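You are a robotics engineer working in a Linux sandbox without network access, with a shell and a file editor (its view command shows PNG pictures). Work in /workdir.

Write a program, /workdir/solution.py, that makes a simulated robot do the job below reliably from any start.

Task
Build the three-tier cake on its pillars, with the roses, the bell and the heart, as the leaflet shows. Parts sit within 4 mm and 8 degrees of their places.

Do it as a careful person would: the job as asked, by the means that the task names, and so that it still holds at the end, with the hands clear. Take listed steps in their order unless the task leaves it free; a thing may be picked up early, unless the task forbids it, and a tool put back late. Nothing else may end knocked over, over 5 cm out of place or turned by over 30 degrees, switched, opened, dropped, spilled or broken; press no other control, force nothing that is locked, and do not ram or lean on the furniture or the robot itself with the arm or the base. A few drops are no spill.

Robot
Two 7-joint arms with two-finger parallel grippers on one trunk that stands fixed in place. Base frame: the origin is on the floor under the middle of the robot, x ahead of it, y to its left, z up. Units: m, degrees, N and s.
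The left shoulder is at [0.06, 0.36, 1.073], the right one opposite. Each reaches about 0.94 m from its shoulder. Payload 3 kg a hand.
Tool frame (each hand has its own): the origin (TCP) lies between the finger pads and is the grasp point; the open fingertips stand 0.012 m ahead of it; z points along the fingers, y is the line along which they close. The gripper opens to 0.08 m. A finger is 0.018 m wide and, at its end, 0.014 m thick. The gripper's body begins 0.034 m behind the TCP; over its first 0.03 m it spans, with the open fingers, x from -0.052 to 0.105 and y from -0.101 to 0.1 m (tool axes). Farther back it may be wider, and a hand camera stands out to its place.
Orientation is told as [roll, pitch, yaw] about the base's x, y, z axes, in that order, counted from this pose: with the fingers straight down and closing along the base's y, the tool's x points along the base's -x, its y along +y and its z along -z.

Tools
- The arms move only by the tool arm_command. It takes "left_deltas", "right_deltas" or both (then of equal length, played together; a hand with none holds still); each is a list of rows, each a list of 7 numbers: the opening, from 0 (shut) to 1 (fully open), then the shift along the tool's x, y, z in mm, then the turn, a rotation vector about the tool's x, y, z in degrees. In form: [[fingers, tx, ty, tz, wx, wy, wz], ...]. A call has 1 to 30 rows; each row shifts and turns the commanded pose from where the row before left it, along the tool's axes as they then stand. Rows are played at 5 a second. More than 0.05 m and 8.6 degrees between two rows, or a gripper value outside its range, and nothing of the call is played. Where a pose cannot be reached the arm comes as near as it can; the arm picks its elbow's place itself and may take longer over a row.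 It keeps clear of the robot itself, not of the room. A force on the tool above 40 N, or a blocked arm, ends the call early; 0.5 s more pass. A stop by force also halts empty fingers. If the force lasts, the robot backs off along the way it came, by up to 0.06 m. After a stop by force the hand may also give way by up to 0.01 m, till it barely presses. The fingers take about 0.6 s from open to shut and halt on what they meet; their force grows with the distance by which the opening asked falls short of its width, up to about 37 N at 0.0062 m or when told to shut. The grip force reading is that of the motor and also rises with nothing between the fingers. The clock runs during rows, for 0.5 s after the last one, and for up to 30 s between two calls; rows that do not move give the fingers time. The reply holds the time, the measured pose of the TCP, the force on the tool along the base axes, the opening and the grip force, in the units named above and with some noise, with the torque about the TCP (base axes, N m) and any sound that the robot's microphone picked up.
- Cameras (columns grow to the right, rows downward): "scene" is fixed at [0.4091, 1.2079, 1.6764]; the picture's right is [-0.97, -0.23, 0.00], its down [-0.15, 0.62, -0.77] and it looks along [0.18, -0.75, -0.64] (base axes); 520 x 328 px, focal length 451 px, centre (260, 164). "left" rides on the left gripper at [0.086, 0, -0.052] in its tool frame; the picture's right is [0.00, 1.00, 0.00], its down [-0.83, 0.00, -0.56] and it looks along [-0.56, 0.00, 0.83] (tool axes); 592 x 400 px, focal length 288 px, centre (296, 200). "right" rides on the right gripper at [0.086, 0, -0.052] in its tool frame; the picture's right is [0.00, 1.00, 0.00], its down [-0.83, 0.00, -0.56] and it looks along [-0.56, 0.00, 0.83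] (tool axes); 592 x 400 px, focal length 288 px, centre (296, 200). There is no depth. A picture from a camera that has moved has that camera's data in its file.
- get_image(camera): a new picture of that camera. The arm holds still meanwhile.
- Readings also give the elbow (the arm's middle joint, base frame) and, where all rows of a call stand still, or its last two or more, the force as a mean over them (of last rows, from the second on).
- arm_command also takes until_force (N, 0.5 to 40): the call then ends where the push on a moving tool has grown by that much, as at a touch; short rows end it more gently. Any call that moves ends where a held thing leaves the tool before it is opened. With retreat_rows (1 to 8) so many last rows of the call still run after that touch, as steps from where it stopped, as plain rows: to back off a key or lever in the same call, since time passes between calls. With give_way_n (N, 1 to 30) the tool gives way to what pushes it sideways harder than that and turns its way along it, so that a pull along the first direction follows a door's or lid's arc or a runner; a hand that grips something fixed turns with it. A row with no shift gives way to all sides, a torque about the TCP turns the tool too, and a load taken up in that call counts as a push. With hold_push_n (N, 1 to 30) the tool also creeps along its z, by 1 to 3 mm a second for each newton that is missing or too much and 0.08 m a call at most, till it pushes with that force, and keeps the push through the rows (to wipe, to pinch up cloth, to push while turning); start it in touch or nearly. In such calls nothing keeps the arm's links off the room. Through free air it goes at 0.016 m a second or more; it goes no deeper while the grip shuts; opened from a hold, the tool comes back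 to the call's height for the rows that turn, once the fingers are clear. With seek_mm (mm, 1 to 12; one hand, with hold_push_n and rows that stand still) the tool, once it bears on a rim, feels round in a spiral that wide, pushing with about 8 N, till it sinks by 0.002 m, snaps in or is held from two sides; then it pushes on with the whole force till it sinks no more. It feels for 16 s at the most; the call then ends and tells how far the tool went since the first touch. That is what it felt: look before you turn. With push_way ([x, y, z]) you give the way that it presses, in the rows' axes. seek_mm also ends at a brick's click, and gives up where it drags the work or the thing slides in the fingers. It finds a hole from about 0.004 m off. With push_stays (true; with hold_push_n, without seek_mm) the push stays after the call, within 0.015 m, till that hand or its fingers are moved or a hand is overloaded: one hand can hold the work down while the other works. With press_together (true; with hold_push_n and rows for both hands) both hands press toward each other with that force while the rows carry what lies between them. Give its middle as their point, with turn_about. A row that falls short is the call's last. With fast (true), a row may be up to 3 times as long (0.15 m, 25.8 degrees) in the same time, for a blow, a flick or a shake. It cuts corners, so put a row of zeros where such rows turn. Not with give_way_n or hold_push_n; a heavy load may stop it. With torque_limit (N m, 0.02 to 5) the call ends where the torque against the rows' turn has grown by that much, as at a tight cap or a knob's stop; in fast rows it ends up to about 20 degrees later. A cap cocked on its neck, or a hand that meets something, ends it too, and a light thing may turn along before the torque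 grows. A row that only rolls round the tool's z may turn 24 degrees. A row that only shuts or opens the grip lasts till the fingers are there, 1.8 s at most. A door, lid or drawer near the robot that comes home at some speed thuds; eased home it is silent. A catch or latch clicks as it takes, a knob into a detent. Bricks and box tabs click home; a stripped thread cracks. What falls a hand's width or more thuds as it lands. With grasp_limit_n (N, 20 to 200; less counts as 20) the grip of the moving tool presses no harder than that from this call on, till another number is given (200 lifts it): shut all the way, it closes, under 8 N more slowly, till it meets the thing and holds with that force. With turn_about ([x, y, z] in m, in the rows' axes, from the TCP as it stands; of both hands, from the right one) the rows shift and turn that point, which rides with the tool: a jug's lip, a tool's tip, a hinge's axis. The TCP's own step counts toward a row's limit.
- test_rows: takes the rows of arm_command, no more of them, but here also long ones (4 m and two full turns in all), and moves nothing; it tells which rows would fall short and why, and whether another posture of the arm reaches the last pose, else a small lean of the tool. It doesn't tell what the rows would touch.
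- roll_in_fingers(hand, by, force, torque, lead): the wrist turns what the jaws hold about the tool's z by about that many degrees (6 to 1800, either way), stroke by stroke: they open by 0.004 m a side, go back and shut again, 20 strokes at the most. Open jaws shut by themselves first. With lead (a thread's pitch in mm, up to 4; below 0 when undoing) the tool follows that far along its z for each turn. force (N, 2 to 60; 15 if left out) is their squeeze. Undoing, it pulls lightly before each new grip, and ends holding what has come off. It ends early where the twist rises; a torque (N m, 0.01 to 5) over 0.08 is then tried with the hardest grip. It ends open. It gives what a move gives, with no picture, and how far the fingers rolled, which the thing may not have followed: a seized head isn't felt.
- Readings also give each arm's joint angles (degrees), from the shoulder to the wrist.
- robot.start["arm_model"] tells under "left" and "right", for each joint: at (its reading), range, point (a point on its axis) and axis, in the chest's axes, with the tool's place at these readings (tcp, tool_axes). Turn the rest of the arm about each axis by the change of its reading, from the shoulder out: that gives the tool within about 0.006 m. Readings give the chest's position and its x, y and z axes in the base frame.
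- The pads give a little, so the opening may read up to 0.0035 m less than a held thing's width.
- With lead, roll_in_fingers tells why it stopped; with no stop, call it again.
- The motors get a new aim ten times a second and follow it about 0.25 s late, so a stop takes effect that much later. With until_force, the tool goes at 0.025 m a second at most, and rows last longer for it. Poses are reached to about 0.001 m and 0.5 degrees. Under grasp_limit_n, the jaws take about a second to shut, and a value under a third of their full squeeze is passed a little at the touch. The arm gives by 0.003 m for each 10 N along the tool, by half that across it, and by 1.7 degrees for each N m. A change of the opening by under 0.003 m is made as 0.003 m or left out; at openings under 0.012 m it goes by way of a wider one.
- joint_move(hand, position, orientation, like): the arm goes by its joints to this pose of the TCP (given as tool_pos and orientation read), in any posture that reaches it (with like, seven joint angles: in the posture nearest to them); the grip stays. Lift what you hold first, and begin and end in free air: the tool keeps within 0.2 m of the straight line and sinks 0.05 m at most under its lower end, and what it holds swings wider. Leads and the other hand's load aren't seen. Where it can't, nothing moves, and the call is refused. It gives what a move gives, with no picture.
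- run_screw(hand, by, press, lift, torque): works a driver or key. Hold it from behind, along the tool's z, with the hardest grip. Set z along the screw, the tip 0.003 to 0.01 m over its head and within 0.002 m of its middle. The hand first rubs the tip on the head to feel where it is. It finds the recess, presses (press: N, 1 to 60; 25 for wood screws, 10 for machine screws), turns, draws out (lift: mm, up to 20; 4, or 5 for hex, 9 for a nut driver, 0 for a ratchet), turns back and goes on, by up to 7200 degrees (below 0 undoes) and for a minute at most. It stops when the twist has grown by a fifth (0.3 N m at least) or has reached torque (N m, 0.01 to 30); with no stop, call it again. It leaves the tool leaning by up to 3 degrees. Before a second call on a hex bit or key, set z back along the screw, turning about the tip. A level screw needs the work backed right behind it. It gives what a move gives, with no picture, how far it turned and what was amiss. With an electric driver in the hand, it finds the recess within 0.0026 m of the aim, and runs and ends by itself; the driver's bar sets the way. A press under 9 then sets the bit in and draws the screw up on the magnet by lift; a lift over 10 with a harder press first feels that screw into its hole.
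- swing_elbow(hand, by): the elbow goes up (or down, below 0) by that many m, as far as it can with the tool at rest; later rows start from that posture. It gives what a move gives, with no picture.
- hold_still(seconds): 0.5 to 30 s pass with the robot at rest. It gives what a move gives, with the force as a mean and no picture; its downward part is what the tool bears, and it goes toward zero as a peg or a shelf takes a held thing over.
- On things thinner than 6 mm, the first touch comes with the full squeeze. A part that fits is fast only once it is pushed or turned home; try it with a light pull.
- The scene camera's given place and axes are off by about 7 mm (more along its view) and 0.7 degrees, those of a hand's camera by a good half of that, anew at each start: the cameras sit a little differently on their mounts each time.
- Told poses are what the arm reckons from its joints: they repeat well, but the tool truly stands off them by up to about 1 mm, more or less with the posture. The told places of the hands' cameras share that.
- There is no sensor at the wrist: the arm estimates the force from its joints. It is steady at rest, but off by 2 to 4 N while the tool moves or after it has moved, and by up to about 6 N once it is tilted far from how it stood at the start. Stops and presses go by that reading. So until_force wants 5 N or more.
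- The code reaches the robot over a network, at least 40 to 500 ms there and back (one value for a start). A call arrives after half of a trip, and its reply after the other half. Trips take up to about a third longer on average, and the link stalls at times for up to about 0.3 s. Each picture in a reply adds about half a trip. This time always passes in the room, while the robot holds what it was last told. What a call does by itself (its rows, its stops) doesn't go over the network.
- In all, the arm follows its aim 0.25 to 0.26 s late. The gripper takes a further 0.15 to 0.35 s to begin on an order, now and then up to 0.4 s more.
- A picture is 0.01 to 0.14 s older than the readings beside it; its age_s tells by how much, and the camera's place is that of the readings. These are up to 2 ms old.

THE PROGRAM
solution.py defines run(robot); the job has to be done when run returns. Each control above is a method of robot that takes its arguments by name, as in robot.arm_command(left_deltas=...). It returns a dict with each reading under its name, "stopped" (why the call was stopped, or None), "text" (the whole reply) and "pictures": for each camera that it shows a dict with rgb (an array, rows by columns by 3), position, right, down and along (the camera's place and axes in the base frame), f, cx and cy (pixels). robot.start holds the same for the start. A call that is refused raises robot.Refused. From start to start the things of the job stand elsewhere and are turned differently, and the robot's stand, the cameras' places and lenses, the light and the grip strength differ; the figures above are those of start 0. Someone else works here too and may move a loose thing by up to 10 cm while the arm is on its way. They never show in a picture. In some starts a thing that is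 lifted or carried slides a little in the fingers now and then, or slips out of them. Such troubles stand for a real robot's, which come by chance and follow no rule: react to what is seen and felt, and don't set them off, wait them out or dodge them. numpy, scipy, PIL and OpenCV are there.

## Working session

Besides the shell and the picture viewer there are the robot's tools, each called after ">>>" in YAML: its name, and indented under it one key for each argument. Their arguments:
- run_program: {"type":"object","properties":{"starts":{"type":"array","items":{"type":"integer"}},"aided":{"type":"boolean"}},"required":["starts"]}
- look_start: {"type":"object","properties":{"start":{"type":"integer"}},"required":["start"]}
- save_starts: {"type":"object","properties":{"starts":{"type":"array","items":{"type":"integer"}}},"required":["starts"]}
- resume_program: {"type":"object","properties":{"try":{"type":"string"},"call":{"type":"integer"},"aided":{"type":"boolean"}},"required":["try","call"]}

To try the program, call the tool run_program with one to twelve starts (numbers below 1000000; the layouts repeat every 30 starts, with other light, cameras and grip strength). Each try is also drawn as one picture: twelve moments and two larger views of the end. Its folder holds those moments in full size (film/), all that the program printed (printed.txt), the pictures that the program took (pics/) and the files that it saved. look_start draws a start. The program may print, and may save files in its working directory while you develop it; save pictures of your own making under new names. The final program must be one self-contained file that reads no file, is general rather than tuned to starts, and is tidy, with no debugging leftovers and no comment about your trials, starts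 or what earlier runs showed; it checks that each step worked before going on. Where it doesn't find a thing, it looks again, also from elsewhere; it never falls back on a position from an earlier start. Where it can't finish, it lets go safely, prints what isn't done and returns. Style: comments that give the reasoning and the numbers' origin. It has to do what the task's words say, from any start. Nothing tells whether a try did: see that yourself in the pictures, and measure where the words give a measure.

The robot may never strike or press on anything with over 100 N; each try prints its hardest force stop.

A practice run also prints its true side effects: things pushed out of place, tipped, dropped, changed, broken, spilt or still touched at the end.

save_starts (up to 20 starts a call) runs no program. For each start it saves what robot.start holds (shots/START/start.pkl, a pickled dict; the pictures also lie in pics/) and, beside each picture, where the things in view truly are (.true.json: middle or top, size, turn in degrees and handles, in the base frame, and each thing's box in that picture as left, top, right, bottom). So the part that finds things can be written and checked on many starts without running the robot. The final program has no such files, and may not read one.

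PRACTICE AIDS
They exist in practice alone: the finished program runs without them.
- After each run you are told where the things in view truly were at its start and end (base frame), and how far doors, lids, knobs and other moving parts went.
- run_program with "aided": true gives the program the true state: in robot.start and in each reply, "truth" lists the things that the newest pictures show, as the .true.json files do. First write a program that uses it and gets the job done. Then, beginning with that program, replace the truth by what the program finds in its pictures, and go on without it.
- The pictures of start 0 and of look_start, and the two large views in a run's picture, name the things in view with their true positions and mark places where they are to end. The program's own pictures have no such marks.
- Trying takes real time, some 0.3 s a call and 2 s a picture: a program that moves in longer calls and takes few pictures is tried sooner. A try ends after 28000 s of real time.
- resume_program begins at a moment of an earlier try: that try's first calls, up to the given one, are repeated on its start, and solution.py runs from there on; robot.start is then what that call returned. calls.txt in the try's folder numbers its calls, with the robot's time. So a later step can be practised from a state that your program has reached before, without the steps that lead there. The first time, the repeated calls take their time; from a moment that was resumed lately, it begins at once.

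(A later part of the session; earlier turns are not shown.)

View /workdir/v/a.png

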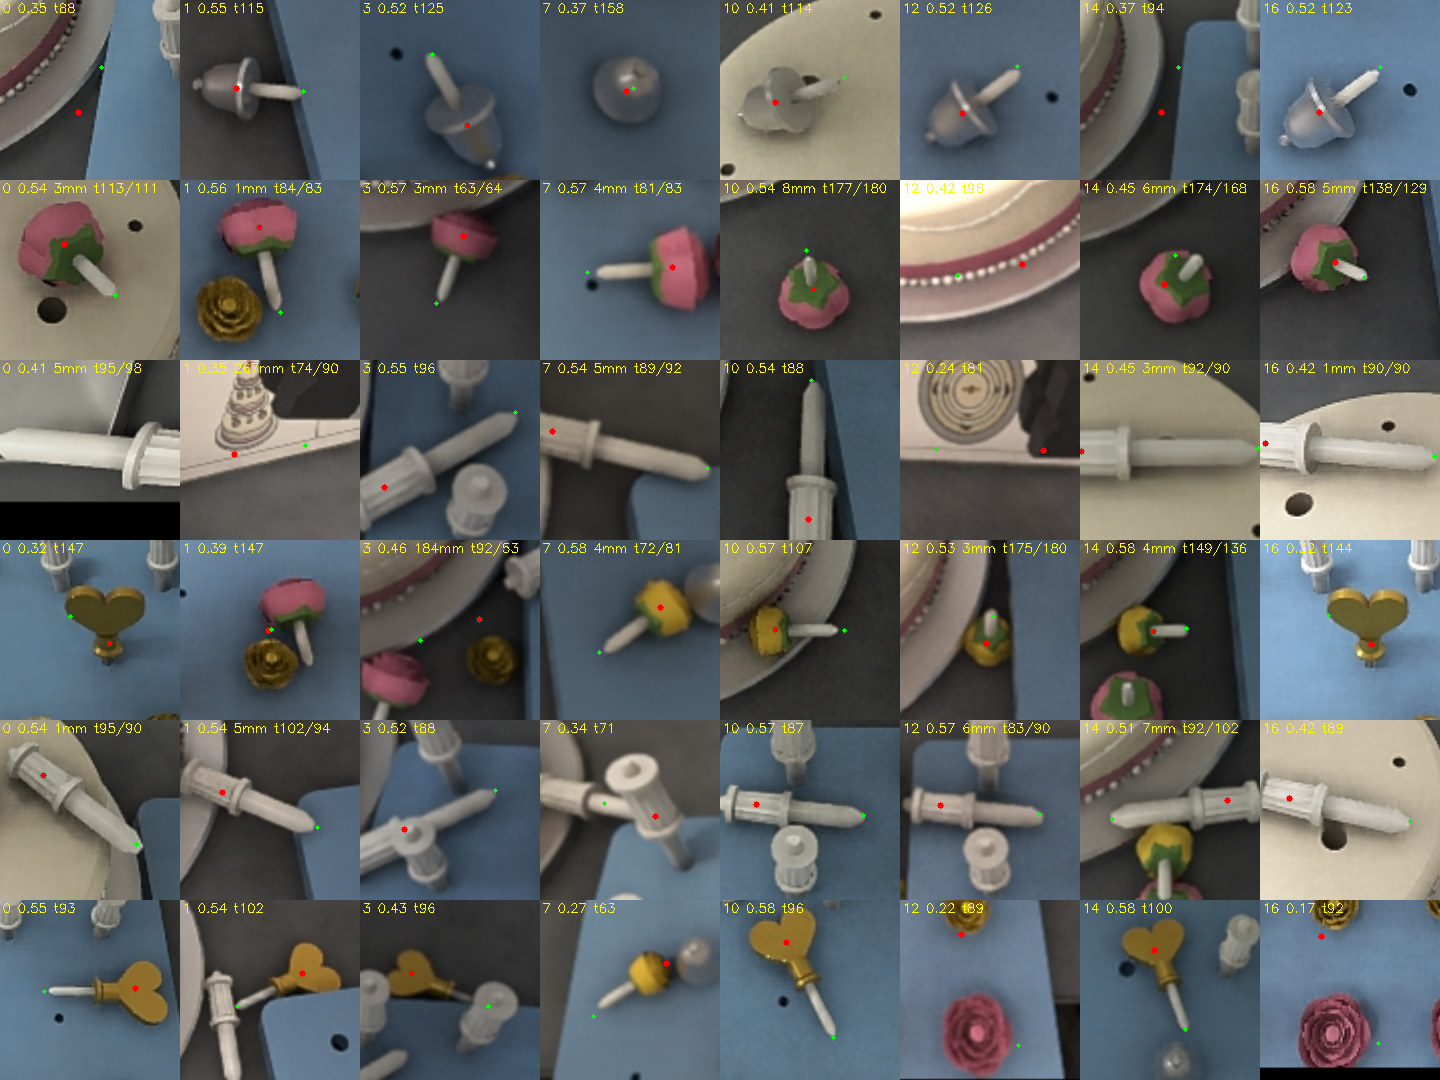

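```bash
cd /workdir && wc -l src/*.py solution.py fall.py && cat src/a_base.py
```

```text
   161 src/a_base.py
   271 src/b_see.py
   245 src/c_move.py
   618 src/d_job.py
    32 src/x_drop.py
    48 src/x_pivot.py
    62 src/z_dev.py
  1361 solution.py
    73 fall.py
  2871 total
"""Builds the three-tier pillar cake in the order of the leaflet.

The left hand sets all small parts and its camera does all measuring. A tier is too soft to be
squeezed, so both hands carry it on their open fingers. The foam with the parts and the tray with
the tiers stand partly out of reach: they are drawn nearer first and put back at the end.

Lengths are in m and angles in degrees. The sizes are those of the kit's parts; where the things
stand is found in the pictures.
"""
from collections import namedtuple
from contextlib import suppress
from itertools import combinations

import cv2
import numpy as np
from scipy.ndimage import map_coordinates
from scipy.optimize import least_squares
from scipy.spatial.transform import Rotation

UP = np.array([0.0, 0.0, 1.0])

# ---- The robot, from its description ----
FINGERS_DOWN = np.diag([-1.0, 1.0, -1.0])    # the tool's axes at orientation [0, 0, 0]
CAMERA_AT = np.array([0.086, 0.0, -0.052])   # a hand's camera, in the tool's frame
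FULL_OPENING = 0.08
SHOULDER = {'left': np.array([0.06, 0.36]), 'right': np.array([0.06, -0.36])}
UPRIGHT_REACH = 0.775                        # from a shoulder with the fingers down, 25 mm to spare
LEANING_REACH = 0.86                         # with the fingers leaning outward by 18 degrees
LEFT_PARK = np.array([0.48, 0.3, 1.1])
RIGHT_PARK = np.array([0.35, -0.45, 1.1])    # out of the left hand's way
RIGHT_READY = np.array([0.4, -0.1, 1.05])    # in free air before the table
OVERHANG_MARGIN = 0.06                       # a slab's middle stays this far behind the table's edge

# ---- The kit ----
SMALL, LARGE, PINK, YELLOW = range(4)        # marks in a picture: 6 mm hole, 11 mm hole, roses


def hole_pattern(pillar, rose, colour, middle):
    """Rows of (x, y, mark) on a tier's top: the holes, far ones first, and the roses in them."""
    holes = [(x * pillar, y * pillar, LARGE) for x in (1, -1) for y in (1, -1)]
    holes += [(x * rose, y * rose, SMALL) for x, y in ((1, 0), (0, 1), (0, -1), (-1, 0))]
    return np.array(holes + [(*hole[:2], colour) for hole in holes[4:]] + [(0, 0, SMALL)] * middle)


BOTTOM_HOLES = hole_pattern(0.036, 0.072, PINK, True)
MIDDLE_HOLES = hole_pattern(0.0235, 0.0475, YELLOW, False)
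BOTTOM_HEIGHT = 0.0665                       # from the table to the icing on top
BOARD_RADIUS = 0.12                          # the board under the bottom tier

# An upper tier: its height from feet to top, its plate's radius, where it stands on the tray, how
# far its feet stand over the tier below, and the room between its plate and the roses down there.
# Then, for the left and the right hand: their pitch and how far their pads go in under the rim at
# the riser, which stops the fingertips, and their pitch while carrying.
Tier = namedtuple('Tier', 'name height plate on_tray storey room pitch inside carrying')
MIDDLE = Tier('middle tier', 0.0525, 0.078, (-0.0532, 0.0408), 0.0352, 0.0208, (40, 40), (0.005, 0.005), 40)
TOP = Tier('top tier', 0.0485, 0.053, (0.0815, -0.0595), 0.0305, 0.0195, (41, 47), (0.003, 0.004), 26)
FEET = 0.007                                 # sockets under a plate, which take the pillars' pegs
PLATE = 0.003                                # its thickness
PEG = 0.0062
RISER = 0.028                                # a tier's feet over the table while it is on the tray
TRAY_HALF = np.array([0.1496, 0.1345])
TRAY_RIM = 0.012

FOAM_HALF = np.array([0.15, 0.12])
FOAM_HEIGHT = 0.02
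FOAM_DEPTH = 0.016                           # of a stem in the foam
COLUMNS = (0.093, 0.031, -0.031, -0.093)

# A small part: its places in the foam, the hole that it takes, its width in the fingers, and,
# measured up from its tip, where it is gripped, where its top is and how deep it goes into a tier.
Part = namedtuple('Part', 'name slots hole width grip top depth')
LARGE_ROSE = Part('large rose', [(-0.116, y) for y in COLUMNS], SMALL, 0.030, 0.035, 0.043, 0.0225)
SMALL_ROSE = Part('small rose', [(-0.0587, y) for y in COLUMNS], SMALL, 0.022, 0.034, 0.040, 0.022)
BELL = Part('bell', [(-0.0007, 0.062)], SMALL, 0.0213, 0.0415, 0.049, 0.0225)
HEART = Part('heart', [(-0.0007, -0.062)], SMALL, 0.006, 0.054, 0.073, 0.022)
SHORT_PILLAR = Part('short pillar', [(0.0572, y) for y in COLUMNS], LARGE, 0.017, 0.058, 0.072, 0.036)
LONG_PILLAR = Part('long pillar', [(0.1173, y) for y in COLUMNS], LARGE, 0.020, 0.074, 0.091, 0.0505)
PARTS = (LARGE_ROSE, SMALL_ROSE, BELL, HEART, SHORT_PILLAR, LONG_PILLAR)
SLOTS = np.array([(*slot, part.hole) for part in PARTS for slot in part.slots])
# Each slot shows either as a hole or, in the roses' rows, as a rose.
FOAM_MARKS = np.vstack([SLOTS, [(*slot, PINK) for slot in LARGE_ROSE.slots],
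                        [(*slot, YELLOW) for slot in SMALL_ROSE.slots]])
ROSE_MIDDLE = {PINK: 0.0335, YELLOW: 0.031}  # the middle of a rose's head over its tip
# Half the outline of a stem's pointed end, as (height, radius), for each size of hole.
TIP_OUTLINE = {SMALL: [(-0.0005, 0.0006), (0.0023, 0.0025), (0.009, 0.0025)],
               LARGE: [(-0.0025, 0.001), (0.0035, 0.0048), (0.013, 0.005)]}
HOVER = 0.035                                # a tip this high hides no hole, even if it has slid down


class Trouble(Exception):
    """A step did not work."""


class Slipped(Trouble):
    """A part has left the fingers."""


# ---------------------------------------------------------------- geometry

def spin(axis, angle):
    return Rotation.from_euler(axis, angle, degrees=True).as_matrix()


def heading(angle):
    return spin('z', angle)[:, 0]


def upright(yaw, lean=0.0):
    """Tool axes with the fingers down, leaning forward (away from the camera) by `lean`."""
    return spin('z', yaw) @ FINGERS_DOWN @ spin('y', -lean)


def slanted(towards, pitch):
    """Tool axes with the camera on top and the fingers pointing `pitch` below level."""
    return upright(towards + 180, pitch - 90)


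def wrapped(angle, period=360.0):
    return (angle + period / 2) % period - period / 2


def yaw_of(axes):
    """A hand's turn about the vertical, within the wrist's range of about -210 to 150."""
    return wrapped(np.degrees(np.arctan2(-axes[0, 1], axes[1, 1])) + 30) - 30


def flat(vector):
    """A vector's level length."""
    return float(np.hypot(vector[0], vector[1]))


def at_height(point, z):
    return np.array([point[0], point[1], z])


class Place:
    """A level frame; calling it turns an offset in that frame into a point in the base frame."""

    def __init__(self, at, yaw):
        self.at, self.yaw = np.array(at, float), float(yaw)

    def __call__(self, x=0.0, y=0.0, z=0.0):
        return self.at + spin('z', self.yaw) @ [x, y, z]

    def points(self, offsets):
        return self.at + np.asarray(offsets)[:, :2] @ spin('z', self.yaw)[:, :2].T

    def local(self, point):
        return (point - self.at) @ spin('z', self.yaw)

    def raised(self, by):
        return Place(self.at + by * UP, self.yaw)

    def towards(self, other, share):
        return Place(self.at + share * (other.at - self.at), self.yaw + share * (other.yaw - self.yaw))

    def gap(self, half, centre):
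        """The distance from a rectangle of these half sizes, lying here, to a point."""
        return flat(np.maximum(np.abs(self.local(centre)[:2]) - half, 0))
```

```bash
cd /workdir && cat src/c_move.py
```

```text
# ---------------------------------------------------------------- moving

class Hand:
    """One arm. A pose is (point, axes); every move is reckoned from the measured pose, so that
    the same move made again takes out what the joints' friction left over."""

    def __init__(self, robot, name):
        self.robot, self.name = robot, name
        self.opening = FULL_OPENING
        self.read(robot.start)
        self.first_posture = self.joints

    def read(self, reply):
        self.at = np.array(reply[f'{self.name}_tool_pos'])
        self.axes = Rotation.from_euler('xyz', reply[f'{self.name}_orientation'], degrees=True) \
            .as_matrix() @ FINGERS_DOWN
        self.joints = reply[f'{self.name}_joint angles']
        self.width = reply[f'{self.name}_width']
        self.force = np.array(reply[f'{self.name}_force'])

    def rows(self, poses, step, turn=8.0, start=None):
        """Rows through the poses, each at most `step` long and turning by at most `turn`."""
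        (at, axes), rows = start or (self.at, self.axes), []
        for point, goal in poses:
            rotation = Rotation.from_matrix(axes.T @ goal).as_rotvec(degrees=True)
            count = int(np.ceil(max(np.linalg.norm(point - at) / step, np.linalg.norm(rotation) / turn, 1)))
            for _ in range(count):
                shift = axes.T @ (point - at) * 1000 / count
                rows.append([float(v) for v in (self.opening / FULL_OPENING, *shift, *rotation / count)])
                axes = axes @ Rotation.from_rotvec(rotation / count, degrees=True).as_matrix()
            at = point
        return rows

    def play(self, rows, **options):
        """Returns why the rows were stopped, or None."""
        for first in range(0, len(rows), 30):
            reply = self.robot.arm_command(**{f'{self.name}_deltas': rows[first:first + 30]}, **options)
            self.read(reply)
            if reply['stopped']:
                return reply['stopped']
        return None

    def is_at(self, pose, slack=0.006):
        turn = Rotation.from_matrix(self.axes.T @ pose[1]).magnitude()
        return np.linalg.norm(self.at - pose[0]) < slack and turn < np.radians(4)

    def move(self, *poses, step=0.04):
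        stopped = self.play(self.rows(poses, step))
        if stopped and self.opening == 0 and 'left the tool' in stopped:
            raise Slipped(f'the {self.name} hand has lost its part')
        if stopped or not self.is_at(poses[-1]):
            raise Trouble(f'the {self.name} hand did not get to {poses[-1][0].round(3)} ({stopped})')

    def slide(self, poses, step):
        """Moves with a thing that slides on the table. If that catches, goes on from where it is."""
        for _ in range(3):
            if not self.play(self.rows(poses, step)):
                break
            poses = poses[np.argmin([np.linalg.norm(pose[0] - self.at) for pose in poses]):]

    def shift(self, offset, step=0.04):
        self.move((self.at + offset, self.axes), step=step)

    def settle(self, pose):
        """Poses are only reached to about 1 mm; a second try takes out most of what is left."""
        self.move(pose)
        if not self.is_at(pose, 0.0008):
            self.move(pose)

    def feel(self, pose, step, force=6):
        """Moves to the pose unless something is in the way; says whether it got there.

        The force is only estimated from the joints, so a stop counts once it comes again on the spot.
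        """
        for _ in range(4):
            before = self.at
            if not self.play(self.rows([pose], step), until_force=force):
                return self.is_at(pose)
            if np.linalg.norm(self.at - before) < 0.0015 or np.linalg.norm(self.force) > 1.5 * force:
                break
        return self.is_at(pose, 0.002)

    def grip(self, opening, **options):
        self.opening = min(opening, FULL_OPENING)
        self.play([[self.opening / FULL_OPENING, 0, 0, 0, 0, 0, 0]], **options)

    def pinch(self, width):
        """Shuts on a thing with the gentlest grip there is. Under 6 mm the first touch would come
        with the full squeeze, so there the jaws are brought up in steps first."""
        if width < 0.01:
            self.play([[opening / FULL_OPENING, 0, 0, 0, 0, 0, 0] for opening in width + np.array(
                [0.01, 0.0055, 0.0055, 0.0015, 0.0015, 0.0015])], grasp_limit_n=20)
        self.grip(0, grasp_limit_n=20)

    def swing(self, pose, posture):
        """Goes to the pose by the joints, into the posture nearest to the one given."""
        orientation = Rotation.from_matrix(pose[1] @ FINGERS_DOWN).as_euler('xyz', degrees=True)
        for _ in range(3):
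            with suppress(self.robot.Refused):
                self.read(self.robot.joint_move(hand=self.name, position=pose[0].tolist(),
                                                orientation=orientation.tolist(), like=list(posture)))
            if self.is_at(pose):
                return
            self.shift([-0.03, 0, 0.03])    # there may be a way from elsewhere
        raise Trouble(f'the {self.name} arm did not swing to {pose[0].round(3)}')


def reach(point):
    return flat(point[:2] - SHOULDER['left'])


def within_reach(point):
    """The point, drawn in to where the left hand can still point straight down."""
    return at_height(SHOULDER['left'] + (point[:2] - SHOULDER['left']) * min(1, UPRIGHT_REACH / reach(point)),
                     point[2])


def lean_for(*points):
    """Each degree of lean draws the wrist, 0.21 m behind the fingers, in by 3.7 mm."""
    return float(np.clip((max(map(reach, points)) - UPRIGHT_REACH) / 0.0037, 0, 18))


# How the hands hold a tier: the place of its feet; for each hand its pitch, how far its pads are in
# under the rim and how much higher it is; and how far both are drawn back along their fingers.
Hold = namedtuple('Hold', 'at yaw pitch inside rise back')


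class Cradle:
    """The open fingers of both hands under a tier's plate.

    The fingers must slant, or the hands would strike the tray. A plate whose rim lies on such
    slopes creeps off them, so they go in further, until its flat underside lies on the back corners
    of the four pads. That level stretch is 7.5 mm long. The rows follow on from the poses last asked
    for, since each correction would jog the tier.
    """
    CORNER = np.array([0.009, 0, -0.0065])    # of a pad, 18.5 mm long, in the tool's frame
    SNUG = 0.0055

    def __init__(self, hands, tier, turns, hold):
        self.hands, self.tier, self.turns, self.hold = hands, tier, turns, hold
        self.aims = self.poses(hold)

    def feet(self):
        return Place(self.hold.at, self.hold.yaw)

    def low_pitch(self):
        """The hands' pitch just over the riser: a little flatter, which parts their cameras."""
        return np.maximum(self.tier.carrying, np.subtract(self.tier.pitch, 8))

    def depth(self):
        """How far the fingertips reach below the plate."""
        return -(spin('y', self.tier.carrying) @ [0.012 - self.CORNER[2], 0, -0.018])[2]

    def poses(self, hold):
        rim = np.sqrt(self.tier.plate ** 2 - (FULL_OPENING / 2) ** 2)
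        poses = []
        for turn, pitch, inside, rise in zip(self.turns, hold.pitch, hold.inside, hold.rise):
            axes = slanted(hold.yaw + turn, pitch)
            corner = hold.at + (FEET + rise) * UP - (rim - inside) * heading(hold.yaw + turn)
            poses.append((corner - axes @ self.CORNER - hold.back * axes[:, 2], axes))
        return poses

    def play(self, steps):
        """Plays one row for each pair of poses. A tier that is set down ends a call early."""
        for _ in range(4):
            left, right = (hand.rows([pair[i] for pair in steps], 1, 180, self.aims[i])
                           for i, hand in enumerate(self.hands))
            reply = self.hands[0].robot.arm_command(left_deltas=left, right_deltas=right)
            for hand in self.hands:
                hand.read(reply)
            self.aims = [(hand.at, hand.axes) for hand in self.hands] if reply['stopped'] else steps[-1]
            if not reply['stopped'] or max(np.linalg.norm(hand.force) for hand in self.hands) > 20:
                break
            steps = steps[np.argmin([np.linalg.norm(pair[0][0] - self.aims[0][0]) for pair in steps]):]
        if not all(hand.is_at(pose) for hand, pose in zip(self.hands, steps[-1])):
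            raise Trouble(f'the hands did not follow with the {self.tier.name} ({reply["stopped"]})')

    def go(self, step, **changes):
        """Changes the hold. Each call gathers and loses speed softly; its longest row is `step`."""
        start, goal = self.hold, self.hold._replace(**changes)
        length = max(np.linalg.norm(there[0] - here[0] - 0.2 * share * (there[1] - here[1])[:, 2])
                     for there, here in zip(self.poses(goal), self.poses(start)) for share in (0, 1))
        count = int(np.pi / 2 * length / step) + 2    # the way of the fingers, or of the wrists
        calls = -(-count // 30)
        for call in range(calls):
            shares = (call + (1 - np.cos(np.linspace(0, np.pi, -(-count // calls) + 1)[1:])) / 2) / calls
            self.play([self.poses(Hold(*(a + share * np.subtract(b, a) for a, b in zip(start, goal))))
                       for share in shares])
        self.hold = goal


def plan_foam_drag(foam, cake, edge):
    """Which front rose to draw the foam by, and where to, so that the farthest pillar is nearest.

    A slab that is drawn by one point trails like a cart, with its axle about 0.14 m behind.
    """
    def plane(point):
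        return complex(point[0], point[1])

    shifts = (np.arange(-0.25, 0.05, 0.004)[:, None] + 1j * np.arange(-0.1, 0.2, 0.004)).ravel()
    room = min(0.015, foam.gap(FOAM_HALF, cake) - BOARD_RADIUS - 0.001)
    best = (np.inf, None, None)
    for slot in LARGE_ROSE.slots:
        start, arm = plane(foam(*slot)), -plane(slot) / abs(plane(slot))
        axle, allowed = start + 0.14 * arm * np.exp(1j * np.radians(foam.yaw)), True
        for share in np.linspace(0.05, 1, 20):
            grip = start + share * shifts
            axle = grip + 0.14 * (axle - grip) / abs(axle - grip)
            turn = (axle - grip) / 0.14 / arm
            centre = grip - turn * plane(slot)
            board = (plane(cake) - centre) / turn
            gap = np.hypot(*np.maximum(abs(np.array([board.real, board.imag])) - FOAM_HALF[:, None], 0))
            allowed &= (gap - BOARD_RADIUS > room) & (centre.real > edge + OVERHANG_MARGIN)
        far = abs(centre + turn * plane(LONG_PILLAR.slots[-1]) - plane(SHOULDER['left']))
        # The less it has to turn, the less the guess about the axle matters, and the less it goes
        # aside, the easier it is pushed back.
        effort = 0.1 * abs(np.angle(turn) - np.radians(foam.yaw)) + 0.05 * abs(shifts) + 0.3 * abs(shifts.imag)
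        cost = np.where(allowed, np.maximum(far, LEANING_REACH - 0.025) + effort, np.inf)
        if cost.min() < best[0]:
            best = (cost.min(), slot, shifts[cost.argmin()])
    if best[1] is None:
        raise Trouble('there is no room to draw the foam nearer')
    return best[1], np.array([best[2].real, best[2].imag, 0])


def plan_foam_push(start, home):
    """Places for the foam on its way home. It will go only about 15 degrees aside from the way it
    points, so it is steered like a cart. The leaflet stands close behind its old place, so its far
    corners stop short of that."""
    ahead, aside, _ = home.local(start.at) * -1
    bearing = np.degrees(np.arctan2(aside, max(ahead, 0.01)))
    steer = np.clip(bearing - np.clip(bearing, -15, 15), -20, 20)
    goal = Place(home(-0.008 - FOAM_HALF[1] * abs(np.sin(np.radians(steer / 2)))), home.yaw + steer / 2)
    way = [start.towards(goal, share) for share in np.linspace(0, 1, 13)]
    bend = 1.5 * (home.yaw + steer - (start.yaw + goal.yaw) / 2) * (steer != 0)
    return [Place(place.at, place.yaw + bend * np.sin(np.pi * i / 12)) for i, place in enumerate(way)]


def clear_of_cake(tray, cake, room=0.01):
    """The tray's place, shifted to the left until there is that much room to the cake's board."""
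    while tray.gap(TRAY_HALF, cake) < BOARD_RADIUS + room:
        tray = Place(tray.at + [0, 0.001, 0], tray.yaw)
    return tray
```

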